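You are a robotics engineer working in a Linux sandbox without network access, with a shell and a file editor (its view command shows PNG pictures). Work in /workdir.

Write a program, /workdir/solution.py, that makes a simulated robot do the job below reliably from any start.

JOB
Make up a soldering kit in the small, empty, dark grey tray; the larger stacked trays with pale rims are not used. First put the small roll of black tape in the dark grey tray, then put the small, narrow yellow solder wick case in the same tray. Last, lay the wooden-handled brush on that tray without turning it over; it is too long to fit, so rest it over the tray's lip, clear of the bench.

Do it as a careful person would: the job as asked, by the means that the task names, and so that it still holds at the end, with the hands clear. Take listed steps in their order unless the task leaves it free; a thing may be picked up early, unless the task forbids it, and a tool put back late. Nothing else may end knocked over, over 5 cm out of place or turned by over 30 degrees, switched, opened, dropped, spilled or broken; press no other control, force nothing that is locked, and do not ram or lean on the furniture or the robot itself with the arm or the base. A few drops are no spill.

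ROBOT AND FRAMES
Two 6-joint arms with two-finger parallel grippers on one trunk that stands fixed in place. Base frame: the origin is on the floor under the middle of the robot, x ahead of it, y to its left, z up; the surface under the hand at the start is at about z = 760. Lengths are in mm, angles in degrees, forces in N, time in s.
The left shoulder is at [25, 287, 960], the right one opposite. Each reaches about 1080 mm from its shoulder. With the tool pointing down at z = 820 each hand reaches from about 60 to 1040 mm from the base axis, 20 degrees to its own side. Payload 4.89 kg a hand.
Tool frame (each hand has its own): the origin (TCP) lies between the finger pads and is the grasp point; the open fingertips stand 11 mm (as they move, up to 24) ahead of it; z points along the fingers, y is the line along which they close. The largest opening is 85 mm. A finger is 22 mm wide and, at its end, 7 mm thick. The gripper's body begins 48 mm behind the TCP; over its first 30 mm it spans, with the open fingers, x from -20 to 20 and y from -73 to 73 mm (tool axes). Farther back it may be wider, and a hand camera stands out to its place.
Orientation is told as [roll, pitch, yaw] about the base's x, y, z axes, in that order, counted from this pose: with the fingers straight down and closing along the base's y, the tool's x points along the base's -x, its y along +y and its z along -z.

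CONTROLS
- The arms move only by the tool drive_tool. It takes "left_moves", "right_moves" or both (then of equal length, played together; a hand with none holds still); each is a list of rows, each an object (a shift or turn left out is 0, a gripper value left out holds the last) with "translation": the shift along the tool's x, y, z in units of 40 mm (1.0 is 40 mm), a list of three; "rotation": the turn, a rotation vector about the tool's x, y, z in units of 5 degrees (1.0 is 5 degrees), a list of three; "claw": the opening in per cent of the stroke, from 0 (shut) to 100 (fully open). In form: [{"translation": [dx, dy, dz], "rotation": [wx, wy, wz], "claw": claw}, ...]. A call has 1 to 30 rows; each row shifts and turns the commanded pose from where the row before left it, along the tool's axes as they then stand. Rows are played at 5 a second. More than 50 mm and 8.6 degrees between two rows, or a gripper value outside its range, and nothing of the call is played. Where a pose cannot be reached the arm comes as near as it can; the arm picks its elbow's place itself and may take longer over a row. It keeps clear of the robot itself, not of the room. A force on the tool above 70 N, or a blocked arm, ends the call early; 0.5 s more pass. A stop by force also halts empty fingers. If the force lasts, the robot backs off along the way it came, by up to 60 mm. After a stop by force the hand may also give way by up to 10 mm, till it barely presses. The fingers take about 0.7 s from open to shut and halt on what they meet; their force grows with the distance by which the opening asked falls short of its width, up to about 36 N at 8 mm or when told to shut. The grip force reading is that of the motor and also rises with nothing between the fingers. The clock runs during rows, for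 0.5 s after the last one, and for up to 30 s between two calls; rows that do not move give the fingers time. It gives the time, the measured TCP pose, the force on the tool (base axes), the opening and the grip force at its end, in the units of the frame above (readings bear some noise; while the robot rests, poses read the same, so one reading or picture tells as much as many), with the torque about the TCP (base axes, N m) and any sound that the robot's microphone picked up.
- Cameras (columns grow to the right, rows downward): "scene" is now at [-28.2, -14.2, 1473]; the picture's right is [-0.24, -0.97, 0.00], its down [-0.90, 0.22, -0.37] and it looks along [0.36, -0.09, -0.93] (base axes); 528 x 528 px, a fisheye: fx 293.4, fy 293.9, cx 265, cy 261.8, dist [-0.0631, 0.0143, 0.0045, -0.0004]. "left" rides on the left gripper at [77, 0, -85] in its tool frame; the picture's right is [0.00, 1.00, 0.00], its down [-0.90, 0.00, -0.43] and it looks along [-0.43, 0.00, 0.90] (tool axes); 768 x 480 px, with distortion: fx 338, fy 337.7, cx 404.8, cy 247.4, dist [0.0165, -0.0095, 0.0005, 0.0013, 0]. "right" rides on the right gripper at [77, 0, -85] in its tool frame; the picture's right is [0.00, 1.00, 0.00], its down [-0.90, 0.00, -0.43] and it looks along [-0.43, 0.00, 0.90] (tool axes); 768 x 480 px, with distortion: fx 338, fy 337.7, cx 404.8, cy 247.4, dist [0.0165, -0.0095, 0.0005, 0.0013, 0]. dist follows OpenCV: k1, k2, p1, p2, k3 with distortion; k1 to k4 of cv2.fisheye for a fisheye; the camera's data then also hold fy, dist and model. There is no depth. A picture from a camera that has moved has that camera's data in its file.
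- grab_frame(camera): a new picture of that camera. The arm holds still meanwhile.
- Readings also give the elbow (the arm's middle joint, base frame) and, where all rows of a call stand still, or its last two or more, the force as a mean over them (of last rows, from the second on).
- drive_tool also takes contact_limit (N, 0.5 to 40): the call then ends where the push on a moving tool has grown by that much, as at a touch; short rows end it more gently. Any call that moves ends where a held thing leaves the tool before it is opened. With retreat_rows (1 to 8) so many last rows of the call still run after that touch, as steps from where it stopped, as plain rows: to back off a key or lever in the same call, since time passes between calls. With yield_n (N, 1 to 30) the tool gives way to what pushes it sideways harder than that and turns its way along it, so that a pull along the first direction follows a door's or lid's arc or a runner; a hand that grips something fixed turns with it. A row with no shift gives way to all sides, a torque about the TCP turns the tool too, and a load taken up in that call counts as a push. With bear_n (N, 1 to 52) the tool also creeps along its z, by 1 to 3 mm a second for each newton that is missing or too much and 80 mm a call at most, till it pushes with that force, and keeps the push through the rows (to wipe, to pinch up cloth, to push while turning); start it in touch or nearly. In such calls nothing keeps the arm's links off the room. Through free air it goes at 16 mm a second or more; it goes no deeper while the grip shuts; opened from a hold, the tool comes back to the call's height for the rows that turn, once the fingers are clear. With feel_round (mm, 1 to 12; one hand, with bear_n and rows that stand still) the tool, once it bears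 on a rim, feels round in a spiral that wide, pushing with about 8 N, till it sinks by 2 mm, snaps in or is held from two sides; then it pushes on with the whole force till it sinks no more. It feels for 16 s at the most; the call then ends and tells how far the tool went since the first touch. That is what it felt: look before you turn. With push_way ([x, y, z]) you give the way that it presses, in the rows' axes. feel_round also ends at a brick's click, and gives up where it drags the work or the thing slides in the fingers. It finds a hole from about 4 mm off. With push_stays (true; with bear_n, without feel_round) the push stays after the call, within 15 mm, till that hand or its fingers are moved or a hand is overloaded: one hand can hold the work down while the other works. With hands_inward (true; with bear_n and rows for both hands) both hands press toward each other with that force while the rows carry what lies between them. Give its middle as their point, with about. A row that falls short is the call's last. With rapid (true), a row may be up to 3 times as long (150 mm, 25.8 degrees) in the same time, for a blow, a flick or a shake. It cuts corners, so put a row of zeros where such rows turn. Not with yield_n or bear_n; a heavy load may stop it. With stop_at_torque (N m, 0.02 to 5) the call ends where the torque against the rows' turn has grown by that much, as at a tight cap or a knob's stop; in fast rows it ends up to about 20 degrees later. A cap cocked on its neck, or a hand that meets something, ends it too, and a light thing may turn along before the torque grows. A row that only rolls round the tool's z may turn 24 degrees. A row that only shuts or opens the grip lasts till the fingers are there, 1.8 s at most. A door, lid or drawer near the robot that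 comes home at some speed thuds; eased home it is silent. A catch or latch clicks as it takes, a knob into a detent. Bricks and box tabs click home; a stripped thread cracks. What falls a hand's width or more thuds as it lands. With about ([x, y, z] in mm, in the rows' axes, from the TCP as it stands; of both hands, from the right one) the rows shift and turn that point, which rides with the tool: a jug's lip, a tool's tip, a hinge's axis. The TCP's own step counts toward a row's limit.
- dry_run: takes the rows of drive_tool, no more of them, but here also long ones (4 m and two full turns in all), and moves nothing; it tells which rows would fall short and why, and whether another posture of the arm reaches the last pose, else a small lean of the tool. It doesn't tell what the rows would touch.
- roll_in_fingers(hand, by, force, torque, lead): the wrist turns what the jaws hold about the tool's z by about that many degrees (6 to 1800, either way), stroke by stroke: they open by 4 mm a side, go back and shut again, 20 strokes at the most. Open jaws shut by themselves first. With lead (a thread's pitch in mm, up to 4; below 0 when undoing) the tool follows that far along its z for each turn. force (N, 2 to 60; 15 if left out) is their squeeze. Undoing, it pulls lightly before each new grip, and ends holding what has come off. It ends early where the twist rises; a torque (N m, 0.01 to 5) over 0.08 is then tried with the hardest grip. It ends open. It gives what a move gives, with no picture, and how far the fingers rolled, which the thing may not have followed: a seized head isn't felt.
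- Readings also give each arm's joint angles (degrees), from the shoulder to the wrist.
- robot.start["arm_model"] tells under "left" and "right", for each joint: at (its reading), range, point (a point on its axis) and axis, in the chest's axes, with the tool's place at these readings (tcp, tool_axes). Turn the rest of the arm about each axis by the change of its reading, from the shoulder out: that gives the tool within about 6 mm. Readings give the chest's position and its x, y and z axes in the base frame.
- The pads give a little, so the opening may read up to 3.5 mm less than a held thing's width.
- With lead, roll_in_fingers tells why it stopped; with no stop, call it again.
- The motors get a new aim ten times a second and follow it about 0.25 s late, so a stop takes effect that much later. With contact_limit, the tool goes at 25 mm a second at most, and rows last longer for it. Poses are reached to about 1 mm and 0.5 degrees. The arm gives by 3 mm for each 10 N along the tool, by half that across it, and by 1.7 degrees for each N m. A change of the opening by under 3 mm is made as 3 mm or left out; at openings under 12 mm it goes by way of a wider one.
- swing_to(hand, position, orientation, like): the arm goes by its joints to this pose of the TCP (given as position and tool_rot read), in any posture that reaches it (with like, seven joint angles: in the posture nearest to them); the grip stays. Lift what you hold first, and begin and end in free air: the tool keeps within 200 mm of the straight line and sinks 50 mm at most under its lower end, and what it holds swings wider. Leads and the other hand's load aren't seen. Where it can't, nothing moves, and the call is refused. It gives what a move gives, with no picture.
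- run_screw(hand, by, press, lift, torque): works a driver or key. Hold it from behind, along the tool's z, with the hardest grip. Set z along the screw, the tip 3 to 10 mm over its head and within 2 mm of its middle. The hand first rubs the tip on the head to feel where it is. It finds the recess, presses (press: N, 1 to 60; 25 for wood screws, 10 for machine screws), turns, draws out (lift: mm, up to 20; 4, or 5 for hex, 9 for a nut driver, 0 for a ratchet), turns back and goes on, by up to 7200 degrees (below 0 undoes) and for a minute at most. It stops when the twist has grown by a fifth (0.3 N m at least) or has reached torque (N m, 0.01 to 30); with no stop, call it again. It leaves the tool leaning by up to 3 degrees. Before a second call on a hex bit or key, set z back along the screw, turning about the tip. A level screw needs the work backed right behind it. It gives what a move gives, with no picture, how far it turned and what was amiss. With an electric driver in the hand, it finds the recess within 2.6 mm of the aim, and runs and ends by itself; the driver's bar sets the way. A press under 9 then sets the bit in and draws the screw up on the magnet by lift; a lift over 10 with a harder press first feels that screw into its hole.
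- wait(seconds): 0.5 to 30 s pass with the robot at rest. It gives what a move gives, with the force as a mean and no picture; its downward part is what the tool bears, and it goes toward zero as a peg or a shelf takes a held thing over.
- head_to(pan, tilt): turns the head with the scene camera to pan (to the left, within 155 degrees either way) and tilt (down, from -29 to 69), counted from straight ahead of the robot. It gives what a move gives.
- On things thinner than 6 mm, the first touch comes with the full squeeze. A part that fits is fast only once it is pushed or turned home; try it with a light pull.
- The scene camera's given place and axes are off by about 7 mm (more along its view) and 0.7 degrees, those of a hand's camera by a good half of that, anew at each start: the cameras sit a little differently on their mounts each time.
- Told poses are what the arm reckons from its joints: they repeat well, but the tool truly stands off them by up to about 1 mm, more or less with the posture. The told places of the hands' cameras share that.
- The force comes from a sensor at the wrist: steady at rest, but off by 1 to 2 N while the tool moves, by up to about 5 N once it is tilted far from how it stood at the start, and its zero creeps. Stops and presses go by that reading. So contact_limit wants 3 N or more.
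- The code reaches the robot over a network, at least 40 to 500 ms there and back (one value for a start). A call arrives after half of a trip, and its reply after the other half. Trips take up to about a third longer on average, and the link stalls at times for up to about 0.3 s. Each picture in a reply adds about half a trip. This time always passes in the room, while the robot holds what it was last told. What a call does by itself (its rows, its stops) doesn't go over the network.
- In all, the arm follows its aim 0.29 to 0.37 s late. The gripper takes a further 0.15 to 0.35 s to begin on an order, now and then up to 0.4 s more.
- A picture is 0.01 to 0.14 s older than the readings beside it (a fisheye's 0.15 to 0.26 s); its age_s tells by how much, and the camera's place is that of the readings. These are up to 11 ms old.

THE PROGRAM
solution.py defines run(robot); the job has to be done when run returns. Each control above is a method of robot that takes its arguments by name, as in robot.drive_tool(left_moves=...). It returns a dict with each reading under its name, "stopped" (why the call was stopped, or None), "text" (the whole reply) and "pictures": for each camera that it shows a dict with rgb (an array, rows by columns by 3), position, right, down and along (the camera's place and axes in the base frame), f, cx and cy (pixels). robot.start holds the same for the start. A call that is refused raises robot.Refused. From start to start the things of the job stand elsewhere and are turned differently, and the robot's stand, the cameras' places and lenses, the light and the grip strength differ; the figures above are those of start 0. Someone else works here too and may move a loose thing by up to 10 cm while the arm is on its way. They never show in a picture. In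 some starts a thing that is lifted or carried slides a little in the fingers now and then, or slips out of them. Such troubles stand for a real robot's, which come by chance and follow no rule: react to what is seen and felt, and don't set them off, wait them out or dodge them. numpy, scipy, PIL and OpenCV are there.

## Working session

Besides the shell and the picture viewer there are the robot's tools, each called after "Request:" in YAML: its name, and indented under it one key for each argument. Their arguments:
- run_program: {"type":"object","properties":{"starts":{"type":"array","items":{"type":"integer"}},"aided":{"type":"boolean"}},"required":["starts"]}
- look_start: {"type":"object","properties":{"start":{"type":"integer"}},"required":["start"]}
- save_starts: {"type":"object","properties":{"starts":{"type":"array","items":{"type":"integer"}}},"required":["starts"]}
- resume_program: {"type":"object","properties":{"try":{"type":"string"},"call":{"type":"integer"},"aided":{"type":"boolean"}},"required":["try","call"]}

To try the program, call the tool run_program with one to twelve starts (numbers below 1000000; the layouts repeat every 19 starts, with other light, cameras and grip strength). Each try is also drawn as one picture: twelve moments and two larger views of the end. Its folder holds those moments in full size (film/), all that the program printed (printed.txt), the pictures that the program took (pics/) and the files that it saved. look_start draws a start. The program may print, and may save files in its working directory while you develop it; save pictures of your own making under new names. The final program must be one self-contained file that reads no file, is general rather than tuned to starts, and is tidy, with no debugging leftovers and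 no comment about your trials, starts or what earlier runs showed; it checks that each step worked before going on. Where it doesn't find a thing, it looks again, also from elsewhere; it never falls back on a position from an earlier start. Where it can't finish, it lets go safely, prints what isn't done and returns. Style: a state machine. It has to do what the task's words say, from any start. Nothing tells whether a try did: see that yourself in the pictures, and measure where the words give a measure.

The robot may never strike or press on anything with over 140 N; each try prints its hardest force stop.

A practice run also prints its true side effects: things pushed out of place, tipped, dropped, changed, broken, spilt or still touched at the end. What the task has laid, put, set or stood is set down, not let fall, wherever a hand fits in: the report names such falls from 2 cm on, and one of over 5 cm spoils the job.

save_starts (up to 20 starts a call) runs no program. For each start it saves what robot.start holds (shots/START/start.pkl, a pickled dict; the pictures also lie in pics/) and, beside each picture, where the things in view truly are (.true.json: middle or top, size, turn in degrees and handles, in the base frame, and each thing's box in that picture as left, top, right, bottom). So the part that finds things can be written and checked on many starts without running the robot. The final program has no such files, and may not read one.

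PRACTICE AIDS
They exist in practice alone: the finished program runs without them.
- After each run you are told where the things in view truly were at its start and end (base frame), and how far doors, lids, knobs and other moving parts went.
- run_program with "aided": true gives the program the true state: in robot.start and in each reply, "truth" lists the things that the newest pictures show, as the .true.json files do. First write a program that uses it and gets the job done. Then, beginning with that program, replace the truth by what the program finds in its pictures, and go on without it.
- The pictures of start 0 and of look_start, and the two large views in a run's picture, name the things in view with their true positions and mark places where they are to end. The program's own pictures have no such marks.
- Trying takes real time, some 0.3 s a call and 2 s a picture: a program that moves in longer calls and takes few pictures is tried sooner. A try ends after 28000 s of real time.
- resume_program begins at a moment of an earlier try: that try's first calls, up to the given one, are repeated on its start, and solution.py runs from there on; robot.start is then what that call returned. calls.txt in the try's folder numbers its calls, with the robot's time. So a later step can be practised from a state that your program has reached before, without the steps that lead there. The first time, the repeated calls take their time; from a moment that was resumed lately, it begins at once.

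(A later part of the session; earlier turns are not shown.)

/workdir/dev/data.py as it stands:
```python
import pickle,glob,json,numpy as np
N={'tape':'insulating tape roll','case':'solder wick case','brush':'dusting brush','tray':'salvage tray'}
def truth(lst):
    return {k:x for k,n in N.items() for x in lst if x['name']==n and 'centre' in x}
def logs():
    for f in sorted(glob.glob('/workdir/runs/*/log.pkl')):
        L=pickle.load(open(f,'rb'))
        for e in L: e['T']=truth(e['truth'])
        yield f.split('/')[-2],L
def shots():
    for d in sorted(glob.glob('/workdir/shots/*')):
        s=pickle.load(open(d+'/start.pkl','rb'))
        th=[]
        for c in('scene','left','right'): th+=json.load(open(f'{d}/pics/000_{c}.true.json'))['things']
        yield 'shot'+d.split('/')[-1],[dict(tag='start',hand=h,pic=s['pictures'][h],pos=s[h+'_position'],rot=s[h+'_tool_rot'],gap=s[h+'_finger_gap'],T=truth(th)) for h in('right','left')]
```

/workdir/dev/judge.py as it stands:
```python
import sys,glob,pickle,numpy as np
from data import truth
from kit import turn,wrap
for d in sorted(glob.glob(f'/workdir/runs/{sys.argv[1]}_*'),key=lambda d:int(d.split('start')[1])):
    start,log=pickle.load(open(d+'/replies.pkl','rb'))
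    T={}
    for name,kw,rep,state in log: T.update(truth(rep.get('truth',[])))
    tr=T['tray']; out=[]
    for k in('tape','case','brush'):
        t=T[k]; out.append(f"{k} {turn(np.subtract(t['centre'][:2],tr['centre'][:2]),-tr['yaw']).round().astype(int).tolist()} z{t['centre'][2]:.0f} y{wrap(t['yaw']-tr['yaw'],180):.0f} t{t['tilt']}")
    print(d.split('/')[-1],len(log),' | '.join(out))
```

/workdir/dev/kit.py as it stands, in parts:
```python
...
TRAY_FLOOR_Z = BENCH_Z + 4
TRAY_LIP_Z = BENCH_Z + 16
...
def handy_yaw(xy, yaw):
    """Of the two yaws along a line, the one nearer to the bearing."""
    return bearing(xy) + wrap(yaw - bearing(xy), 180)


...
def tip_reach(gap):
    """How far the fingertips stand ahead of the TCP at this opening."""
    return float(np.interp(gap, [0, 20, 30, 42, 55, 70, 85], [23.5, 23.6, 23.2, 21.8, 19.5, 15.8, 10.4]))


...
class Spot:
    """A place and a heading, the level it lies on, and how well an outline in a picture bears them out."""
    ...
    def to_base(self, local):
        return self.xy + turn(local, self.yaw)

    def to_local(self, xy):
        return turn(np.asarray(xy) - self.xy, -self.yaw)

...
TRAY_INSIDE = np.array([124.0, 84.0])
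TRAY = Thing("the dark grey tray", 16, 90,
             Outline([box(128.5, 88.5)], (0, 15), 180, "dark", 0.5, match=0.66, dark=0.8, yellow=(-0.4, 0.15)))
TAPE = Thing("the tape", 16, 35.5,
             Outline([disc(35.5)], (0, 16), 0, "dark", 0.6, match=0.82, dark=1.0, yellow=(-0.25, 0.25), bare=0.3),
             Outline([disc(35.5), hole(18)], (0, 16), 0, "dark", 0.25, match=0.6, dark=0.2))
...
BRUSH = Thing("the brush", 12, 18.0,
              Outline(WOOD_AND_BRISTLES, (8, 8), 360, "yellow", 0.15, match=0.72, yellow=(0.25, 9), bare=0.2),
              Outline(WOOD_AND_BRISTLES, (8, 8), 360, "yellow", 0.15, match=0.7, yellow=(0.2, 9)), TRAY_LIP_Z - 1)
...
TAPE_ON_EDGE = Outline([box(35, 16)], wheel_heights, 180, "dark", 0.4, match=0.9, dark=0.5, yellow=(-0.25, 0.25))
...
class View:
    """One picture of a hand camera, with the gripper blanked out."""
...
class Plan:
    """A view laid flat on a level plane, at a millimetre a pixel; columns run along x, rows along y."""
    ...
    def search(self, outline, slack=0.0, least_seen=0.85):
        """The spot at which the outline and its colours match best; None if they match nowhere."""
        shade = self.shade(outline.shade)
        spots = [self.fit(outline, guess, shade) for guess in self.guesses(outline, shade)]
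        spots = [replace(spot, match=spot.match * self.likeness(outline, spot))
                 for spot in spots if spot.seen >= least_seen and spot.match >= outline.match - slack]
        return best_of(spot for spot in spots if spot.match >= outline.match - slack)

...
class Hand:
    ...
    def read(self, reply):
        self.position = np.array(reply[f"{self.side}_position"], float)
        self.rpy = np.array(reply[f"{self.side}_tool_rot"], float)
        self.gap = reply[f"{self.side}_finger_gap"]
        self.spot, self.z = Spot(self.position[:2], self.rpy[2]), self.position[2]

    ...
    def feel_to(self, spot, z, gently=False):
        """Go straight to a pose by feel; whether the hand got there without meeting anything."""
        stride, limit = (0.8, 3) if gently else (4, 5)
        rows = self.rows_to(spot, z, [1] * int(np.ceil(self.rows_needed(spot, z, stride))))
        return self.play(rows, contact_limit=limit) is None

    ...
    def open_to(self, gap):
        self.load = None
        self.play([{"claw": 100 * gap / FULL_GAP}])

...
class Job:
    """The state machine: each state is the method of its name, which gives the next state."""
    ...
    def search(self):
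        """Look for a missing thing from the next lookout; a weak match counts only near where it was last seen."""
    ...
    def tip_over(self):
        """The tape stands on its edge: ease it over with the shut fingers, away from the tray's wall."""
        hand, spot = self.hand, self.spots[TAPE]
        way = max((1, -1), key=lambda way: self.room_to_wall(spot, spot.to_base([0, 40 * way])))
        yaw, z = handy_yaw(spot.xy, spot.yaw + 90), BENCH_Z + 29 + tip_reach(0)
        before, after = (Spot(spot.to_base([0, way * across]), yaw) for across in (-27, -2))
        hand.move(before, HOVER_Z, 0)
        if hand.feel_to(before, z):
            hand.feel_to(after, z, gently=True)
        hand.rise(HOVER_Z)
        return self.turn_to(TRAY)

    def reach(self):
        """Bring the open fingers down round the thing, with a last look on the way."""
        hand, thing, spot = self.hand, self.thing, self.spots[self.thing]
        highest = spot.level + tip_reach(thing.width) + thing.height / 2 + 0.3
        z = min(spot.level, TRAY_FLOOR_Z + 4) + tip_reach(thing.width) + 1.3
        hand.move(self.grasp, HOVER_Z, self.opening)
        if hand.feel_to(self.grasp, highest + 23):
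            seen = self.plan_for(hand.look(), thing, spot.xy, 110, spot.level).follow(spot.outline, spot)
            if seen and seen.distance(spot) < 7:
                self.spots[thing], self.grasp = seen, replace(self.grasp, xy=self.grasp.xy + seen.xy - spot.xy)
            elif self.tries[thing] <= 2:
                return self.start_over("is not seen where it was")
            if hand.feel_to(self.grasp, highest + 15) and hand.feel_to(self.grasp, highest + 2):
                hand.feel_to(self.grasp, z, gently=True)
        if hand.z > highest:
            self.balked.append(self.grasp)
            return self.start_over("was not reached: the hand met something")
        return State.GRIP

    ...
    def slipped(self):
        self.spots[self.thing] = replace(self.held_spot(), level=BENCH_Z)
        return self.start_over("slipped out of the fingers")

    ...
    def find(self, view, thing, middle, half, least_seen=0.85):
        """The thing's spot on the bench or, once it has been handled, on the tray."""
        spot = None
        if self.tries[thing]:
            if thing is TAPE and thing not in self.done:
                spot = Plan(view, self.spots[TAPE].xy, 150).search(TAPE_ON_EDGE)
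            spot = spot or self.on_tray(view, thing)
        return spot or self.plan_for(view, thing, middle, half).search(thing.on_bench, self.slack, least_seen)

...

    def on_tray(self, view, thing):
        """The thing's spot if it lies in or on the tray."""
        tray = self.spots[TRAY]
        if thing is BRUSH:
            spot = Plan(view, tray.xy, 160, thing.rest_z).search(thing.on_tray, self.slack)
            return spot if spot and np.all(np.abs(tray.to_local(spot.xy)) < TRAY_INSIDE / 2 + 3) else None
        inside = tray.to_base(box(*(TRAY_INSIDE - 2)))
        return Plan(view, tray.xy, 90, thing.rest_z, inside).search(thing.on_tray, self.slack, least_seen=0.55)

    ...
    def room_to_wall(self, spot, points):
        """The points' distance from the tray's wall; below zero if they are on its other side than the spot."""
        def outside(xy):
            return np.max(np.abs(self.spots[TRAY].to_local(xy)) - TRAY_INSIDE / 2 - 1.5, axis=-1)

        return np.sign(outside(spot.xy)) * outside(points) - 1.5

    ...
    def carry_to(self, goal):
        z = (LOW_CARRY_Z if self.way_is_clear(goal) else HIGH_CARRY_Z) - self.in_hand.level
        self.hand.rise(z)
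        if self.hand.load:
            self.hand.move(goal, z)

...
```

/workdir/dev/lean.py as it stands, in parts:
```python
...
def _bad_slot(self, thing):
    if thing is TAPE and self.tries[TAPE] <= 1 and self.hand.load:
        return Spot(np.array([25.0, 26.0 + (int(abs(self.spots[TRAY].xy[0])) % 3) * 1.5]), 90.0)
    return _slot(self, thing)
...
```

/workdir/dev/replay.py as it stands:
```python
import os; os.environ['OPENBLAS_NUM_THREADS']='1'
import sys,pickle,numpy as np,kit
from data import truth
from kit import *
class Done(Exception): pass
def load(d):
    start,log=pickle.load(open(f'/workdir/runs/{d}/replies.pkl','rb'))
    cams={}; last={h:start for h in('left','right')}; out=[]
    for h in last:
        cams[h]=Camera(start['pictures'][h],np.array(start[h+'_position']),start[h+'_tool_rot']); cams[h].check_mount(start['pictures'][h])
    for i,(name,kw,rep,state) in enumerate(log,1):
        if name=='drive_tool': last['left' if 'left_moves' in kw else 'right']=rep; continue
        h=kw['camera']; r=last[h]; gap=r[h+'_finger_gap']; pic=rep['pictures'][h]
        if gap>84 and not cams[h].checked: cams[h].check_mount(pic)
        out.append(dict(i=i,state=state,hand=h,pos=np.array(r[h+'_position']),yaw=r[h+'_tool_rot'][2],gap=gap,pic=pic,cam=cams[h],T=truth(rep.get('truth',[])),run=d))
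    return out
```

View /workdir/dev/z.png

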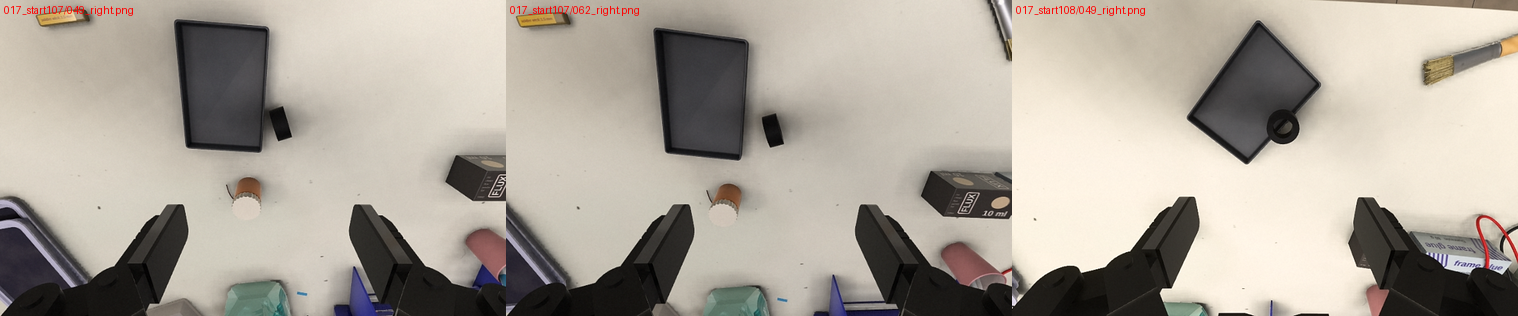

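```bash
cd /workdir/dev; python - <<'E'
s=open('/workdir/dev/kit.py').read()
def rep(a,b):
    global s
    assert s.count(a)==1,a
    s=s.replace(a,b)
rep('''        """The tape stands on its edge: ease it over with the shut fingers, away from the tray's wall."""
''','''        """The tape stands on its edge: ease it over with a rising push of the shut fingers, away from the wall."""
''')
rep('''BENCH_Z + 29 + tip_reach(0)''','''BENCH_Z + 23 + tip_reach(0)''')
rep('''for across in (-27, -2))''','''for across in (-27, 0))''')
rep('''            hand.feel_to(after, z, gently=True)''','''            hand.feel_to(after, z + 11, gently=True)''')
rep('''        z = min(spot.level, TRAY_FLOOR_Z + 4) + tip_reach(thing.width) + 1.3
''','''        underside = min(spot.level, TRAY_FLOOR_Z + 4) if thing is BRUSH else spot.level      # a brush may slope
        z = underside + tip_reach(thing.width) + 1.3
''')
rep('''                spot = Plan(view, self.spots[TAPE].xy, 150).search(TAPE_ON_EDGE)
''','''                spot = self.fallen_tape(view)
''')
rep('''    def on_tray(self, view, thing):''','''    def fallen_tape(self, view):
        """The tape's spot if it lies across the tray's wall or stands on its edge."""
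        spot = Plan(view, self.spots[TRAY].xy, 110, TRAY_LIP_Z).search(TAPE.on_tray)
        if spot and self.room_to_wall(spot, spot.xy) < 5:
            return spot
        return Plan(view, self.spots[TAPE].xy, 150).search(TAPE_ON_EDGE)

    def on_tray(self, view, thing):''')
open('/workdir/dev/kit.py','w').write(s)
E
awk '{ if (length>m) m=length } END {print m}' kit.py
cat > ev22.py <<'E'
import glob,numpy as np
from replay import load
from kit import *
n=0
for f in sorted(glob.glob('/workdir/runs/*/replies.pkl')):
    d=f.split('/')[-2]
    for e in load(d):
        T=e['T']
        if e['state'] not in('inspect','locate','search','survey') or 'tray' not in T: continue
        tr=Spot(np.array(T['tray']['centre'][:2],float),T['tray']['yaw']); n+=1
        s=Plan(View(e['cam'],e['pic'],e['gap']),tr.xy,110,TRAY_LIP_Z).search(TAPE.on_tray,0.1)
        if s and abs(np.max(np.abs(tr.to_local(s.xy))-TRAY_INSIDE/2-1.5))-1.5<5 and d!='017_start108':
            print(d,e['i'],e['state'],tr.to_local(s.xy).round(),round(float(s.match),2),'tape' in T and (tr.to_local(T['tape']['centre'][:2]).round(),T['tape']['tilt']))
print(n)
E
time python ev22.py
cat > drop3.py <<'E'


# ---- development only: let the tape fall on the outer side of the tray's lip
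_plain_carry = Job.carry
def _dropping_carry(self):
    if self.thing is not TAPE or self.__dict__.get('_dropped'):
        return _plain_carry(self)
    self._dropped = True
    rng = np.random.default_rng(int(abs(self.robot.start['left_position'][0]) * 10))
    tray = self.spots[TRAY]
    towards = np.sign(tray.to_local(tray.xy + [100, 0])[1])
    local = np.array([rng.uniform(-40, 40), towards * rng.uniform(49, 54)])
    xy = tray.to_base(local)
    self.carry_to(Spot(xy, handy_yaw(xy, tray.yaw + rng.uniform(-30, 30))))
    print('DROP', local.round())
    self.hand.open_to(self.thing.width + 12)
    return self.slipped()
Job.carry = _dropping_carry
E
sed 's/26.0 + (int(abs(self.spots\[TRAY\].xy\[0\])) % 3) \* 1.5/43.0/' lean.py > lip.py; cat lip.py; cat kit.py tail.py drop3.py > ../solution.py
```

```text
117
006_start50 208 search [31. 39.] 0.68 (array([25., 31.]), 90)
006_start50 238 search [31. 39.] 0.66 (array([25., 31.]), 90)
006_start53 58 search [-27. -45.] 0.53 (array([-29., -54.]), 90)
006_start53 82 search [-25. -44.] 0.56 (array([-29., -54.]), 90)
008_start61 31 locate [13. 48.] 0.64 (array([25., 23.]), 0)
008_start61 38 locate [12. 48.] 0.64 (array([25., 23.]), 0)
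1098


# ---- development: the first set-down of the tape aims at the lip
_slot = Job.slot
def _bad_slot(self, thing):
    if thing is TAPE and self.tries[TAPE] <= 1 and self.hand.load:
        return Spot(np.array([25.0, 43.0]), 90.0)
    return _slot(self, thing)
Job.slot = _bad_slot
real	2m55.268s
user	2m12.621s
sys	0m45.100s
```

Request:
run_program:
  starts: [107,109,114,115,116]
  aided: true

```text
start 107: the program ran to its end; ended at 194 s after 92 calls; force stops 0; side effects: none; picture: runs/019_start107/film.png
truly, at the start (base frame, mm): insulating tape roll middle [507.0, -356.0, 768.0], turned -140.0 degrees; salvage tray top [585.0, -127.0, 764.0], turned 168.0 degrees; solder wick case middle [495.0, -268.0, 764.0], turned 88.0 degrees; dusting brush middle [506.0, 164.0, 766.0], turned 38.0 degrees; salvage tray middle [585.0, -127.0, 768.0], turned 168.0 degrees; mini computer middle [560.0, -632.0, 779.0], turned 90.0 degrees; flux carton middle [726.0, 185.0, 782.0], turned 82.0 degrees; monitor middle [535.0, -840.0, 974.0], turned 90.0 degrees; foam-lined tray middle [780.0, -498.0, 766.0], turned 97.0 degrees; foam-lined tray middle [803.0, -496.0, 778.0], turned 94.0 degrees; rosin lid middle [713.0, -122.0, 803.0], turned 90.0 degrees; glue carton middle [735.0, 293.0, 781.0], turned 85.0 degrees; rosin pot middle [713.0, -122.0, 779.0], turned 90.0 degrees; gel pen middle [857.0, 201.0, 815.0], turned 84.0 degrees; ballpoint pen middle [869.0, 207.0, 827.0], turned 89.0 degrees; keyboard cord middle [824.0, -689.0, 765.0]
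truly, at the end (base frame, mm): insulating tape roll middle [557.0, -136.0, 772.0], turned 162.0 degrees; salvage tray top [585.0, -127.0, 764.0], turned 168.0 degrees; solder wick case middle [610.0, -149.0, 768.0], turned 168.0 degrees; dusting brush middle [589.0, -104.0, 781.0], turned -11.0 degrees; salvage tray middle [585.0, -127.0, 768.0], turned 168.0 degrees; video cord middle [450.0, -717.0, 850.0]
truly, parts that move: multimeter dial turns from 0 (shut) to 180 (open) degrees: 0 at the start, 0 to 0 on the way, 0 at the end
DROP [-37. -52.]
the tape slipped out of the fingers; looking again
the tape: in place
the solder wick case: in place
the brush: in place

start 109: the program ran to its end; ended at 211 s after 99 calls; force stops 0; side effects: none; picture: runs/019_start109/film.png
truly, at the start (base frame, mm): insulating tape roll middle [576.0, -33.0, 768.0], turned -90.0 degrees; salvage tray top [400.0, -18.0, 764.0], turned -59.0 degrees; solder wick case middle [491.0, -347.0, 764.0], turned -31.0 degrees; dusting brush middle [510.0, 238.0, 766.0], turned -132.0 degrees; salvage tray middle [400.0, -18.0, 768.0], turned -59.0 degrees; glue carton middle [635.0, 293.0, 781.0], turned 85.0 degrees; flux carton middle [626.0, 185.0, 782.0], turned 82.0 degrees; multimeter dial middle [665.0, 476.0, 926.0], turned to 0.0 degrees (shut 0.0, open 180.0); multimeter middle [661.0, 476.0, 908.0], turned 89.0 degrees; ballpoint pen middle [769.0, 207.0, 827.0], turned 89.0 degrees; gel pen middle [757.0, 201.0, 815.0], turned 84.0 degrees; black test lead middle [742.0, 390.0, 832.0]; red test lead middle [784.0, 316.0, 821.0]; pen cup middle [751.0, 214.0, 790.0], turned 90.0 degrees; soldering tip cleaner middle [709.0, 400.0, 788.0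], turned 72.0 degrees; parts cabinet middle [663.0, 506.0, 827.0], turned 89.0 degrees
truly, at the end (base frame, mm): insulating tape roll middle [374.0, -5.0, 772.0], turned 28.0 degrees; salvage tray top [400.0, -18.0, 764.0], turned -59.0 degrees; solder wick case middle [402.0, -50.0, 768.0], turned -59.0 degrees; dusting brush middle [416.0, 0.0, 781.0], turned 122.0 degrees; salvage tray middle [400.0, -18.0, 768.0], turned -59.0 degrees; video cord middle [350.0, -717.0, 850.0]; mini computer middle [460.0, -632.0, 779.0], turned 90.0 degrees; monitor middle [435.0, -840.0, 974.0], turned 90.0 degrees; multimeter dial middle [665.0, 476.0, 926.0], turned to 0.0 degrees (shut 0.0, open 180.0); multimeter middle [661.0, 476.0, 908.0], turned 89.0 degrees
truly, parts that move: multimeter dial turns from 0 (shut) to 180 (open) degrees: 0 at the start, 0 to 0 on the way, 0 at the end; parts box lid turns from 0 (shut) to 175 (open) degrees: -0 at the start, -0 to -0 on the way, -0 at the end
DROP [ 27. -53.]
the tape slipped out of the fingers; looking again
the solder wick case is not seen where it was; looking again
the tape: in place
the solder wick case: in place
the brush: in place

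start 114: the program ran to its end; ended at 203 s after 92 calls; force stops 0; side effects: none; picture: runs/019_start114/film.png
truly, at the start (base frame, mm): insulating tape roll middle [611.0, -197.0, 768.0], turned -156.0 degrees; salvage tray top [505.0, -97.0, 764.0], turned -114.0 degrees; solder wick case middle [529.0, -350.0, 764.0], turned -68.0 degrees; dusting brush middle [528.0, 337.0, 766.0], turned 47.0 degrees; salvage tray middle [505.0, -97.0, 768.0], turned -114.0 degrees; flux carton middle [676.0, 185.0, 782.0], turned 82.0 degrees; mini computer middle [510.0, -632.0, 779.0], turned 90.0 degrees; gel pen middle [807.0, 201.0, 815.0], turned 84.0 degrees; rosin lid middle [663.0, -122.0, 803.0], turned 90.0 degrees; ballpoint pen middle [819.0, 207.0, 827.0], turned 89.0 degrees; glue carton middle [685.0, 293.0, 781.0], turned 85.0 degrees; foam-lined tray middle [730.0, -498.0, 766.0], turned 97.0 degrees; foam-lined tray middle [753.0, -496.0, 778.0], turned 94.0 degrees; pen cup middle [801.0, 214.0, 790.0], turned 90.0 degrees; rosin pot middle [663.0, -122.0, 779.0], turned 90.0 degrees; video cord middle [400.0, -717.0, 850.0]
truly, at the end (base frame, mm): insulating tape roll middle [501.0, -69.0, 772.0], turned -147.0 degrees; salvage tray top [505.0, -97.0, 764.0], turned -114.0 degrees; solder wick case middle [478.0, -117.0, 768.0], turned -114.0 degrees; dusting brush middle [527.0, -108.0, 781.0], turned 66.0 degrees; salvage tray middle [505.0, -97.0, 768.0], turned -114.0 degrees; video cord middle [400.0, -717.0, 850.0]; mini computer middle [510.0, -632.0, 779.0], turned 90.0 degrees; monitor middle [485.0, -840.0, 974.0], turned 90.0 degrees
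truly, parts that move: multimeter dial turns from 0 (shut) to 180 (open) degrees: 0 at the start, 0 to 0 on the way, 0 at the end; parts box lid turns from 0 (shut) to 175 (open) degrees: -0 at the start, -0 to -0 on the way, -0 at the end
DROP [-26. -51.]
the tape slipped out of the fingers; looking again
the tape: in place
the solder wick case: in place
the brush: in place

start 115: the program ran to its end; ended at 187 s after 90 calls; force stops 0; side effects: none; picture: runs/019_start115/film.png
truly, at the start (base frame, mm): insulating tape roll middle [417.0, -286.0, 768.0], turned -167.0 degrees; salvage tray top [395.0, -18.0, 764.0], turned -6.0 degrees; solder wick case middle [374.0, -162.0, 764.0], turned 111.0 degrees; dusting brush middle [461.0, 189.0, 766.0], turned -152.0 degrees; salvage tray middle [395.0, -18.0, 768.0], turned -6.0 degrees; ballpoint pen middle [769.0, 257.0, 827.0], turned 89.0 degrees; gel pen middle [757.0, 251.0, 815.0], turned 84.0 degrees; flux carton middle [626.0, 235.0, 782.0], turned 82.0 degrees; pen cup middle [751.0, 264.0, 790.0], turned 90.0 degrees; glue carton middle [635.0, 343.0, 781.0], turned 85.0 degrees; foam-lined tray middle [703.0, -446.0, 778.0], turned 94.0 degrees; rosin lid middle [613.0, -72.0, 803.0], turned 90.0 degrees; foam-lined tray middle [680.0, -448.0, 766.0], turned 97.0 degrees; red test lead middle [784.0, 366.0, 821.0]; coin buzzer middle [628.0, -87.0, 762.0], turned 90.0 degrees; rosin pot middle [613.0, -72.0, 779.0], turned 90.0 degrees
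truly, at the end (base frame, mm): insulating tape roll middle [368.0, -30.0, 772.0], turned -133.0 degrees; salvage tray top [396.0, -18.0, 764.0], turned -6.0 degrees; solder wick case middle [421.0, -36.0, 768.0], turned 174.0 degrees; dusting brush middle [394.0, 5.0, 781.0], turned 174.0 degrees; salvage tray middle [396.0, -18.0, 768.0], turned -6.0 degrees; video cord middle [350.0, -667.0, 850.0]; monitor middle [435.0, -790.0, 974.0], turned 90.0 degrees; mini computer middle [460.0, -582.0, 779.0], turned 90.0 degrees; multimeter middle [661.0, 526.0, 908.0], turned 89.0 degrees
truly, parts that move: parts box lid turns from 0 (shut) to 175 (open) degrees: -0 at the start, -0 to -0 on the way, -0 at the end; multimeter dial turns from 0 (shut) to 180 (open) degrees: 0 at the start, 0 to 0 on the way, 0 at the end
DROP [ 24. -50.]
the tape slipped out of the fingers; looking again
the tape: in place
the solder wick case: in place
the brush: in place

start 116: the program ran to its end; ended at 196 s after 92 calls; force stops 0; side effects: none; picture: runs/019_start116/film.png
truly, at the start (base frame, mm): insulating tape roll middle [397.0, -403.0, 768.0], turned 64.0 degrees; salvage tray top [430.0, -30.0, 764.0], turned -174.0 degrees; solder wick case middle [514.0, -250.0, 764.0], turned 19.0 degrees; dusting brush middle [465.0, 204.0, 766.0], turned 49.0 degrees; salvage tray middle [430.0, -30.0, 768.0], turned -174.0 degrees; flux carton middle [626.0, 235.0, 782.0], turned 82.0 degrees; gel pen middle [757.0, 251.0, 815.0], turned 84.0 degrees; ballpoint pen middle [769.0, 257.0, 827.0], turned 89.0 degrees; pen cup middle [751.0, 264.0, 790.0], turned 90.0 degrees; monitor power button middle [468.0, -600.0, 938.0], slid to -0.0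 (shut 0.0, open 2.0); glue carton middle [635.0, 343.0, 781.0], turned 85.0 degrees; red test lead middle [784.0, 366.0, 821.0]; six-lobe screwdriver middle [917.0, 220.0, 858.0], turned 90.0 degrees; pocket screwdriver middle [915.0, 175.0, 843.0], turned 90.0 degrees; marker cap middle [895.0, 55.0, 879.0], turned 90.0 degrees; pocket screwdriver middle [912.0, 109.0, 841.0], turned 90.0 degrees
truly, at the end (base frame, mm): insulating tape roll middle [453.0, -12.0, 772.0], turned -165.0 degrees; salvage tray top [430.0, -30.0, 764.0], turned -174.0 degrees; solder wick case middle [402.0, -17.0, 768.0], turned 5.0 degrees; dusting brush middle [431.0, -52.0, 781.0], turned 5.0 degrees; salvage tray middle [430.0, -30.0, 768.0], turned -174.0 degrees; video cord middle [350.0, -667.0, 850.0]; monitor middle [435.0, -790.0, 974.0], turned 90.0 degrees; mini computer middle [460.0, -582.0, 779.0], turned 90.0 degrees; multimeter dial middle [665.0, 526.0, 926.0], turned to 0.0 degrees (shut 0.0, open 180.0); multimeter middle [661.0, 526.0, 908.0], turned 89.0 degrees
truly, parts that move: monitor power button slides from 0 (shut) to 2 (open) mm: -0 at the start, -0 to -0 on the way, -0 at the end; multimeter dial turns from 0 (shut) to 180 (open) degrees: 0 at the start, 0 to 0 on the way, 0 at the end; parts box lid turns from 0 (shut) to 175 (open) degrees: -0 at the start, -0 to -0 on the way, -0 at the end
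DROP [-26. -50.]
the tape slipped out of the fingers; looking again
the tape: in place
the solder wick case: in place
the brush: in place
```

```bash
cd /workdir/dev; python judge.py 019; for s in 107 109 114 115 116; do echo == $s; python tr.py 019_start$s 20 42 | cut -c1-200; done; cat kit.py tail.py lip.py > ../solution.py
```

```text
019_start107 92 tape [26, 15] z772 y-6 t180 | case [-29, 16] z768 y0 t0 | brush [1, -23] z781 y1 t1
019_start109 99 tape [-25, -16] z772 y87 t180 | case [28, -15] z768 y0 t0 | brush [-7, 23] z781 y1 t1
019_start114 92 tape [-24, -15] z772 y-33 t180 | case [29, -17] z768 y0 t0 | brush [1, 25] z781 y0 t1
019_start115 90 tape [-27, -15] z772 y53 t0 | case [27, -15] z768 y0 t0 | brush [-4, 23] z781 y0 t1
019_start116 92 tape [-25, -15] z772 y9 t180 | case [26, -16] z768 y-1 t0 | brush [1, 22] z781 y-1 t1
== 107
22 carry -> LOCATE tape r [630 -84 939] -22 gap 54 ([630, -84], -22, 760, 0.0, 0.0) || 
26 locate -> REACH tape r [637. -42 939] -3.9 gap 85 ([637, -42], 0, 760, 1.0, 1.0) || tape [639, -42, 768] y111 t180 L[-35, -94]
33 reach -> GRIP tape r [637 -42 783] 26 gap 54 ([637, -42], 0, 760, 1.0, 1.0) || 
35 grip -> CARRY tape r [637 -42 819] 26 gap 35 ([637, -42], 0, 760, 1.0, 1.0) ('held', -0.3) || 
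37 carry -> SET_DOWN tape r [ 555 -138 818] 78 gap 35 ([637, -42], 0, 760, 1.0, 1.0) ('held', -0.3) || tape [556, -137, 803] y163 t180 L[26, 16]
== 109
22 carry -> LOCATE tape r [430 33 940] -59 gap 55 ([430, 34], -60, 760, 0.0, 0.0) || 
24 locate -> REACH tape r [430 33 940] 4.7 gap 85 ([453, 46], 0, 760, 1.0, 1.0) || tape [455, 45, 768] y18 t180 L[-26, 80]
31 reach -> GRIP tape r [454 45. 783] 20 gap 54 ([454, 45], 0, 760, 1.0, 1.0) || 
33 grip -> CARRY tape r [453 44 819] 20 gap 34 ([454, 45], 0, 760, 1.0, 1.0) ('held', -0.4) || 
35 carry -> SET_DOWN tape r [372 -2.5 819] 30 gap 34 ([454, 45], 0, 760, 1.0, 1.0) ('held', -0.4) || tape [373, -2, 804] y28 t180 L[-28, -15]
42 set_down -> INSPECT dark r [373 -5.2 940. ] 30 gap 42 ([399, -18], 120, 760, 1.0, 0.52) || STOP z788 F[1, -1, 0] ; tape [374, -5, 772] y28 t180 L[-25, -16]
== 114
22 carry -> LOCATE tape r [ 539 -142. 940] 71 gap 55 ([539, -141], 72, 760, 0.0, 0.0) || 
26 locate -> REACH tape r [ 572 -165 939] -16 gap 85 ([572, -165], 0, 760, 1.0, 1.0) || tape [573, -165, 768] y-139 t180 L[34, 90]
33 reach -> GRIP tape r [ 571 -165. 783] -16 gap 54 ([572, -165], 0, 760, 1.0, 1.0) || 
35 grip -> CARRY tape r [ 572 -164 820. ] -16 gap 36 ([572, -165], 0, 760, 1.0, 1.0) ('held', 0.0) || 
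37 carry -> SET_DOWN tape r [498 -67 819] -23 gap 36 ([572, -165], 0, 760, 1.0, 1.0) ('held', 0.0) || tape [500, -68, 804] y-146 t180 L[-24, -16]
== 115
22 carry -> LOCATE tape r [374 34 940] -28 gap 54 ([376, 35], -28, 760, 0.0, 0.0) || 
24 locate -> REACH tape r [376 35 939] 5.2 gap 85 ([379, 57], 0, 760, 1.0, 1.0) || tape [380, 56, 768] y-147 t0 L[-23, 72]
31 reach -> GRIP tape r [378 56 784] 68 gap 54 ([379, 56], 0, 760, 1.0, 0.86) || 
33 grip -> CARRY tape r [379 56 819] 68 gap 34 ([379, 56], 0, 760, 1.0, 0.86) ('held', 0.1) || 
35 carry -> SET_DOWN tape r [367 -31. 821] 84 gap 34 ([379, 56], 0, 760, 1.0, 0.86) ('held', 0.1) || tape [367, -30, 807] y-132 t0 L[-27, -15]
42 set_down -> INSPECT dark r [367 -30 939] 83 gap 42 ([394, -18], 174, 760, 1.0, 0.52) || STOP z787 F[0, 1, 0] ; tape [368, -30, 773] y-133 t0 L[-26, -15]
== 116
22 carry -> LOCATE tape r [408 -83 940] 35 gap 54 ([408, -82], 35, 760, 0.0, 0.0) || 
26 locate -> REACH tape r [ 416 -118 940. ] -15 gap 85 ([416, -119], 0, 760, 1.0, 1.0) || tape [417, -119, 768] y-127 t180 L[22, 87]
33 reach -> GRIP tape r [ 417 -118 783] -46 gap 54 ([417, -118], 0, 760, 1.0, 1.0) || 
35 grip -> CARRY tape r [ 417 -118 819] -46 gap 35 ([417, -118], 0, 760, 1.0, 1.0) ('held', -0.3) || 
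37 carry -> SET_DOWN tape r [452 -11 819] -84 gap 35 ([417, -118], 0, 760, 1.0, 1.0) ('held', -0.3) || tape [452, -12, 804] y-165 t179 L[-24, -16]
```

Request:
run_program:
  starts: [108,117,118,119]
  aided: true

```text
start 108: the program ran to its end; ended at 298 s after 142 calls; force stops 0; side effects: none; picture: runs/020_start108/film.png
truly, at the start (base frame, mm): insulating tape roll middle [445.0, -289.0, 768.0], turned 54.0 degrees; salvage tray top [474.0, -8.0, 764.0], turned -39.0 degrees; solder wick case middle [467.0, -420.0, 764.0], turned -5.0 degrees; dusting brush middle [409.0, 251.0, 766.0], turned -68.0 degrees; salvage tray middle [474.0, -8.0, 768.0], turned -39.0 degrees; flux carton middle [676.0, 185.0, 782.0], turned 82.0 degrees; rosin lid middle [663.0, -122.0, 803.0], turned 90.0 degrees; foam-lined tray middle [730.0, -498.0, 766.0], turned 97.0 degrees; gel pen middle [807.0, 201.0, 815.0], turned 84.0 degrees; foam-lined tray middle [753.0, -496.0, 778.0], turned 94.0 degrees; ballpoint pen middle [819.0, 207.0, 827.0], turned 89.0 degrees; mini computer middle [510.0, -632.0, 779.0], turned 90.0 degrees; rosin pot middle [663.0, -122.0, 779.0], turned 90.0 degrees; pen cup middle [801.0, 214.0, 790.0], turned 90.0 degrees; glue carton middle [685.0, 293.0, 781.0], turned 85.0 degrees; coin buzzer middle [678.0, -137.0, 762.0], turned 90.0 degrees
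truly, at the end (base frame, mm): insulating tape roll middle [444.0, -4.0, 772.0], turned 156.0 degrees; salvage tray top [474.0, -8.0, 764.0], turned -39.0 degrees; solder wick case middle [487.0, -40.0, 768.0], turned -39.0 degrees; dusting brush middle [485.0, 11.0, 781.0], turned 140.0 degrees; salvage tray middle [474.0, -8.0, 768.0], turned -39.0 degrees; video cord middle [400.0, -717.0, 850.0]; mini computer middle [510.0, -632.0, 779.0], turned 90.0 degrees; monitor middle [485.0, -840.0, 974.0], turned 90.0 degrees
truly, parts that move: multimeter dial turns from 0 (shut) to 180 (open) degrees: 0 at the start, 0 to 0 on the way, 0 at the end
the solder wick case is not seen where it was; looking again
the tape: in place
the solder wick case: in place
the brush: in place

start 117: the program ran to its end; ended at 258 s after 118 calls; force stops 0; side effects: none; picture: runs/020_start117/film.png
truly, at the start (base frame, mm): insulating tape roll middle [461.0, -475.0, 768.0], turned -64.0 degrees; salvage tray top [528.0, -91.0, 764.0], turned 65.0 degrees; solder wick case middle [460.0, -315.0, 764.0], turned -114.0 degrees; dusting brush middle [458.0, 85.0, 766.0], turned 143.0 degrees; salvage tray middle [528.0, -91.0, 768.0], turned 65.0 degrees; rosin lid middle [663.0, -122.0, 803.0], turned 90.0 degrees; flux carton middle [676.0, 185.0, 782.0], turned 82.0 degrees; rosin pot middle [663.0, -122.0, 779.0], turned 90.0 degrees; coin buzzer middle [678.0, -137.0, 762.0], turned 90.0 degrees; gel pen middle [807.0, 201.0, 815.0], turned 84.0 degrees; ballpoint pen middle [819.0, 207.0, 827.0], turned 89.0 degrees; pen cup middle [801.0, 214.0, 790.0], turned 90.0 degrees; steel pick middle [934.0, -7.0, 820.0], turned 88.0 degrees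; mini computer middle [510.0, -632.0, 779.0], turned 90.0 degrees; glue carton middle [685.0, 293.0, 781.0], turned 85.0 degrees; marker pen middle [945.0, 5.0, 814.0], turned 90.0 degrees
truly, at the end (base frame, mm): insulating tape roll middle [524.0, -61.0, 772.0], turned -48.0 degrees; salvage tray top [528.0, -91.0, 764.0], turned 65.0 degrees; solder wick case middle [503.0, -107.0, 768.0], turned 65.0 degrees; dusting brush middle [547.0, -103.0, 781.0], turned -115.0 degrees; salvage tray middle [528.0, -91.0, 768.0], turned 65.0 degrees; video cord middle [400.0, -717.0, 850.0]; mini computer middle [510.0, -632.0, 779.0], turned 90.0 degrees; monitor middle [485.0, -840.0, 974.0], turned 90.0 degrees
truly, parts that move: multimeter dial turns from 0 (shut) to 180 (open) degrees: 0 at the start, 0 to 0 on the way, 0 at the end
the solder wick case is not seen where it was; looking again
the tape: in place
the solder wick case: in place
the brush: in place

start 118: the program ran to its end; ended at 290 s after 128 calls; force stops 0; side effects: none; picture: runs/020_start118/film.png
truly, at the start (base frame, mm): insulating tape roll middle [413.0, -426.0, 768.0], turned 150.0 degrees; salvage tray top [550.0, 6.0, 764.0], turned 135.0 degrees; solder wick case middle [430.0, -333.0, 764.0], turned -166.0 degrees; dusting brush middle [523.0, 411.0, 766.0], turned 92.0 degrees; salvage tray middle [550.0, 6.0, 768.0], turned 135.0 degrees; flux carton middle [676.0, 135.0, 782.0], turned 82.0 degrees; glue carton middle [685.0, 243.0, 781.0], turned 85.0 degrees; ballpoint pen middle [819.0, 157.0, 827.0], turned 89.0 degrees; gel pen middle [807.0, 151.0, 815.0], turned 84.0 degrees; multimeter dial middle [715.0, 426.0, 926.0], turned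 to 0.0 degrees (shut 0.0, open 180.0); multimeter middle [711.0, 426.0, 908.0], turned 89.0 degrees; pen cup middle [801.0, 164.0, 790.0], turned 90.0 degrees; red test lead middle [834.0, 266.0, 821.0]; black test lead middle [792.0, 340.0, 832.0]; soldering tip cleaner middle [759.0, 350.0, 788.0], turned 72.0 degrees; parts cabinet middle [713.0, 456.0, 827.0], turned 89.0 degrees
truly, at the end (base frame, mm): insulating tape roll middle [521.0, 13.0, 772.0], turned -135.0 degrees; salvage tray top [550.0, 6.0, 764.0], turned 135.0 degrees; solder wick case middle [560.0, -25.0, 768.0], turned 135.0 degrees; dusting brush middle [567.0, 24.0, 781.0], turned -45.0 degrees; salvage tray middle [550.0, 6.0, 768.0], turned 135.0 degrees; video cord middle [400.0, -767.0, 850.0]; mini computer middle [510.0, -682.0, 779.0], turned 90.0 degrees
truly, parts that move: multimeter dial turns from 0 (shut) to 180 (open) degrees: 0 at the start, 0 to 0 on the way, 0 at the end
the brush slipped out of the fingers; looking again
the tape: in place
the solder wick case: in place
the brush: in place

start 119: the program ran to its end; ended at 256 s after 120 calls; force stops 0; side effects: none; picture: runs/020_start119/film.png
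truly, at the start (base frame, mm): insulating tape roll middle [596.0, -296.0, 768.0], turned 68.0 degrees; salvage tray top [582.0, 10.0, 764.0], turned -44.0 degrees; solder wick case middle [663.0, -218.0, 764.0], turned 49.0 degrees; dusting brush middle [532.0, 207.0, 766.0], turned -59.0 degrees; salvage tray middle [582.0, 10.0, 768.0], turned -44.0 degrees; flux carton middle [726.0, 185.0, 782.0], turned 82.0 degrees; glue carton middle [735.0, 293.0, 781.0], turned 85.0 degrees; rosin lid middle [713.0, -122.0, 803.0], turned 90.0 degrees; gel pen middle [857.0, 201.0, 815.0], turned 84.0 degrees; ballpoint pen middle [869.0, 207.0, 827.0], turned 89.0 degrees; pen cup middle [851.0, 214.0, 790.0], turned 90.0 degrees; rosin pot middle [713.0, -122.0, 779.0], turned 90.0 degrees; coin buzzer middle [728.0, -137.0, 762.0], turned 90.0 degrees; multimeter dial middle [765.0, 475.0, 926.0], turned to 0.0 degrees (shut 0.0, open 180.0); multimeter middle [761.0, 476.0, 908.0], turned 89.0 degrees; red test lead middle [884.0, 316.0, 821.0]
truly, at the end (base frame, mm): insulating tape roll middle [553.0, 16.0, 772.0], turned 136.0 degrees; salvage tray top [582.0, 10.0, 764.0], turned -44.0 degrees; solder wick case middle [591.0, -22.0, 768.0], turned -44.0 degrees; dusting brush middle [598.0, 27.0, 781.0], turned -44.0 degrees; salvage tray middle [582.0, 10.0, 768.0], turned -44.0 degrees; video cord middle [450.0, -717.0, 850.0]; monitor middle [535.0, -840.0, 974.0], turned 90.0 degrees; mini computer middle [560.0, -632.0, 779.0], turned 90.0 degrees
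truly, parts that move: multimeter dial turns from 0 (shut) to 180 (open) degrees: 0 at the start, 0 to 0 on the way, 0 at the end; parts box lid turns from 0 (shut) to 175 (open) degrees: -0 at the start, -0 to -0 on the way, -0 at the end
the solder wick case is not seen where it was; looking again
the tape: in place
the solder wick case: in place
the brush: in place
```

```bash
cd /workdir/dev; cp kit.py ../solution.py; python judge.py 020; for s in 108 117 118 119; do echo == $s; python tr.py 020_start$s 38 68 | cut -c1-200; done
```

```text
020_start108 142 tape [-26, -16] z772 y15 t0 | case [30, -17] z768 y0 t0 | brush [-3, 22] z781 y-1 t1
020_start117 118 tape [25, 16] z772 y67 t0 | case [-25, 16] z768 y0 t0 | brush [-3, -22] z781 y0 t1
020_start118 128 tape [25, 16] z772 y-90 t0 | case [-29, 15] z768 y0 t0 | brush [1, -25] z781 y0 t1
020_start119 120 tape [-25, -16] z772 y0 t0 | case [29, -17] z768 y0 t0 | brush [0, 23] z781 y0 t1
== 108
41 set_down -> INSPECT dark r [427 -24 940] 50 gap 44 ([473, -7.5], 140, 760, 1.0, 0.39) || STOP z800 F[0, 0, 1] ; tape [429, -24, 784] y138 t0 L[-25, -41]
43 inspect -> LOCATE tape r [473 -8.2 940] -1.1 gap 84 ([437, -13], 0, 764, 0.66, 0.85) || tape [437, -15, 779] y141 t26 L[-24, -29]
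45 locate -> REACH tape r [436 -13. 938] -1.6 gap 84 ([438, -14], 0, 764, 0.88, 0.87) || 
52 reach -> GRIP tape r [440 -10 787] 43 gap 45 ([437, -13], 0, 764, 0.62, 1.0) || 
54 grip -> CARRY tape r [439 -10 819] 43 gap 35 ([437, -13], 0, 764, 0.62, 1.0) ('held', -4.5) || 
56 carry -> SET_DOWN tape r [4.469e+02 1.000e-01 8.193e+02] 50 gap 35 ([437, -13], 0, 764, 0.62, 1.0) ('held', -4.5) || tape [443, -4, 810] y148 t26 L[-27, -16]
63 set_down -> INSPECT dark r [447. -0. 939] 49 gap 44 ([474, -7.2], 140, 760, 1.0, 0.52) || STOP z788 F[0, 1, 2] ; tape [443, -5, 779] y147 t26 L[-26, -17]
65 inspect -> LOCATE tape r [474 -7.2 940. ] -0.8 gap 85 ([440, -8.1], 0, 764, 0.8, 0.93) || tape [441, -9, 772] y148 t0 L[-25, -22]
67 locate -> REACH tape r [439 -7.8 940] -0.7 gap 85 ([440, -8.7], 0, 764, 0.96, 0.93) || 
== 117
41 set_down -> INSPECT dark r [498 -49 940] -25 gap 44 ([527, -90], 64, 760, 1.0, 0.39) || STOP z799 F[0, 0, 1] ; tape [500, -49, 784] y-44 t0 L[26, 43]
43 inspect -> LOCATE tape r [527. -91 940] -9.8 gap 84 ([499, -50], 0, 776, 0.7, 1.0) || 
45 locate -> REACH tape r [500 -49 939] -6.0 gap 84 ([499, -50], 0, 776, 0.76, 1.0) || 
51 reach -> GRIP tape r [502. -51 800] -20 gap 45 ([498, -50], 0, 776, 0.76, 1.0) || 
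53 grip -> CARRY tape r [502 -51 820. ] -20 gap 35 ([498, -50], 0, 776, 0.76, 1.0) ('held', -3.4) || 
55 carry -> SET_DOWN tape r [527 -63 820] -25 gap 35 ([498, -50], 0, 776, 0.76, 1.0) ('held', -3.4) || tape [525, -61, 804] y-48 t0 L[26, 15]
62 set_down -> INSPECT dark r [526 -62 940] -25 gap 43 ([527, -90], 65, 760, 1.0, 0.52) || STOP z788 F[0, 0, 1] ; tape [524, -61, 772] y-48 t0 L[25, 16]
64 inspect -> LOCATE solde r [527 -91 939] -9.9 gap 85 ([459, -315], 66, 760, 1.0, 1.0) || 
66 locate -> REACH solde r [ 458 -314 940] -113 gap 85 ([460, -313], 66, 760, 1.0, 1.0) || 
== 118
41 set_down -> INSPECT dark r [501 -6.9 940] 44 gap 42 ([549, 5.5], 135, 760, 1.0, 0.39) || STOP z800 F[0, 0, 1] ; tape [502, -6, 784] y-135 t0 L[25, 42]
43 inspect -> LOCATE tape r [550 5.3 938] 0.7 gap 84 ([501, -6.0], 0, 776, 0.73, 1.0) || 
45 locate -> REACH tape r [501 -5.6 940] -0.6 gap 84 ([502, -5.6], 0, 776, 0.78, 1.0) || 
51 reach -> GRIP tape r [505 -3.9 800] 44 gap 45 ([502, -6.8], 0, 776, 0.93, 1.0) || 
53 grip -> CARRY tape r [504 -4.1 820] 44 gap 34 ([502, -6.8], 0, 776, 0.93, 1.0) ('held', -4.2) || 
55 carry -> SET_DOWN tape r [523. 15 820] 44 gap 34 ([502, -6.8], 0, 776, 0.93, 1.0) ('held', -4.2) || tape [520, 13, 804] y-134 t1 L[26, 16]
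62 set_down -> INSPECT dark r [523 15 939] 44 gap 42 ([550, 5.1], 134, 760, 1.0, 0.54) || STOP z789 F[0, 0, 1] ; tape [521, 13, 772] y-135 t1 L[25, 16]
64 inspect -> LOCATE solde r [550 4.7 940] 0.4 gap 85 ([429, -332], 14, 760, 0.86, 1.0) || tape [521, 13, 772] y-135 t0 L[25, 16]
66 locate -> REACH solde r [ 430 -332 940] 13 gap 85 ([429, -333], 13, 760, 1.0, 1.0) || 
== 119
41 set_down -> INSPECT dark r [534 -4. 940] 46 gap 43 ([581, 8.9], 136, 760, 1.0, 0.38) || STOP z799 F[1, 0, 2] ; tape [535, -3, 784] y141 t0 L[-25, -42]
43 inspect -> LOCATE tape r [582 8.8 939] 0.7 gap 84 ([542, 7.9], 0, 764, 0.8, 0.86) || tape [542, 8, 779] y136 t27 L[-27, -29]
45 locate -> REACH tape r [542 7.4 940. ] 0.7 gap 84 ([543, 7.0], 0, 764, 0.77, 0.86) || 
52 reach -> GRIP tape r [544 6.7 788. ] 45 gap 41 ([543, 6.8], 0, 764, 0.63, 1.0) || 
54 grip -> CARRY tape r [543 6.9 819] 45 gap 36 ([543, 6.8], 0, 764, 0.63, 1.0) ('held', -0.5) || 
56 carry -> SET_DOWN tape r [551 14 819] 45 gap 36 ([543, 6.8], 0, 764, 0.63, 1.0) ('held', -0.5) || tape [551, 15, 811] y137 t27 L[-26, -18]
63 set_down -> INSPECT dark r [553 15 940. ] 45 gap 44 ([582, 8.2], 135, 760, 1.0, 0.5) || STOP z788 F[1, 0, 1] ; tape [553, 15, 779] y137 t27 L[-24, -17]
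65 inspect -> LOCATE solde r [582 8.9 939] 1.0 gap 84 ([661, -220], 50, 760, 1.0, 1.0) || tape [553, 16, 772] y136 t0 L[-25, -16]
67 locate -> REACH solde r [ 661 -220 939] 50 gap 84 ([663, -220], 49, 760, 1.0, 1.0) || 
```

```bash
cd /workdir/dev; python - <<'E'
s=open('/workdir/dev/kit.py').read()
a=s[s.index('    def fallen_tape'):s.index('    def on_tray')]
b='''    def fallen_tape(self, view):
        """The tape's spot if it stands on its edge or lies across the tray's wall."""
        upright = Plan(view, self.spots[TAPE].xy, 150).search(TAPE_ON_EDGE)
        on_lip = Plan(view, self.spots[TRAY].xy, 110, TRAY_LIP_Z).search(TAPE.on_tray)
        return upright or (on_lip if on_lip and self.room_to_wall(on_lip, on_lip.xy) < 5 else None)

'''
open('/workdir/dev/kit.py','w').write(s.replace(a,b))
E
cat > res.py <<'E'


# ---- development only: go on from a moment at which the tape has fallen under the right hand
_run = run
_survey = Job.survey
def _resumed_survey(self):
    xy = self.hands['right'].spot.xy
    state = _survey(self)
    self.tries[TAPE] = 1
    self.spots[TAPE] = Spot(xy, 0.0)
    self.spots[TRAY] = self.spots[TRAY] or Spot(xy, 0.0)
    return state
Job.survey = _resumed_survey
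class _Started:
    def __init__(self, robot):
        self.robot = robot
        self.start = dict(robot.wait(seconds=0.5))
        self.start['pictures'] = {s: robot.grab_frame(camera=s)['pictures'][s] for s in ('left', 'right')}
    def __getattr__(self, name):
        return getattr(self.robot, name)
def run(robot):
    _run(_Started(robot))
E
cat kit.py tail.py res.py > ../solution.py; sed -n 33,40p ../runs/017_start107/calls.txt
```

```text
33 74.5 s drive_tool
34 77.3 s drive_tool
35 78.8 s drive_tool
36 80.8 s drive_tool
37 83.0 s drive_tool
38 83.1 s grab_frame
39 86.2 s drive_tool
40 93.0 s drive_tool
```

Request:
resume_program:
  try: "017_start107"
  call: 37
  aided: true

```text
start 107: the program ran to its end; ended at 325 s after 83 calls; force stops 0; side effects: none; picture: runs/021_start107/film.png
truly, at the start (base frame, mm): insulating tape roll middle [507.0, -356.0, 768.0], turned -140.0 degrees; salvage tray top [585.0, -127.0, 764.0], turned 168.0 degrees; solder wick case middle [495.0, -268.0, 764.0], turned 88.0 degrees; dusting brush middle [506.0, 164.0, 766.0], turned 38.0 degrees; salvage tray middle [585.0, -127.0, 768.0], turned 168.0 degrees; mini computer middle [560.0, -632.0, 779.0], turned 90.0 degrees; flux carton middle [726.0, 185.0, 782.0], turned 82.0 degrees; monitor middle [535.0, -840.0, 974.0], turned 90.0 degrees; foam-lined tray middle [780.0, -498.0, 766.0], turned 97.0 degrees; foam-lined tray middle [803.0, -496.0, 778.0], turned 94.0 degrees; rosin lid middle [713.0, -122.0, 803.0], turned 90.0 degrees; glue carton middle [735.0, 293.0, 781.0], turned 85.0 degrees; rosin pot middle [713.0, -122.0, 779.0], turned 90.0 degrees; gel pen middle [857.0, 201.0, 815.0], turned 84.0 degrees; ballpoint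 pen middle [869.0, 207.0, 827.0], turned 89.0 degrees; keyboard cord middle [824.0, -689.0, 765.0]
truly, at the end (base frame, mm): insulating tape roll middle [615.0, -5.0, 777.0], turned -172.0 degrees; salvage tray top [499.0, -113.0, 764.0], turned 168.0 degrees; solder wick case middle [495.0, -268.0, 764.0], turned 88.0 degrees; dusting brush middle [506.0, 164.0, 766.0], turned 38.0 degrees; salvage tray middle [499.0, -113.0, 768.0], turned 168.0 degrees; video cord middle [450.0, -717.0, 850.0]; monitor middle [535.0, -840.0, 974.0], turned 90.0 degrees
truly, parts that move: multimeter dial turns from 0 (shut) to 180 (open) degrees: 0 at the start, 0 to 0 on the way, 0 at the end
the tape: NOT DONE
the solder wick case: NOT DONE
the brush: NOT DONE
stopped early: the tape could not be put in its place
```

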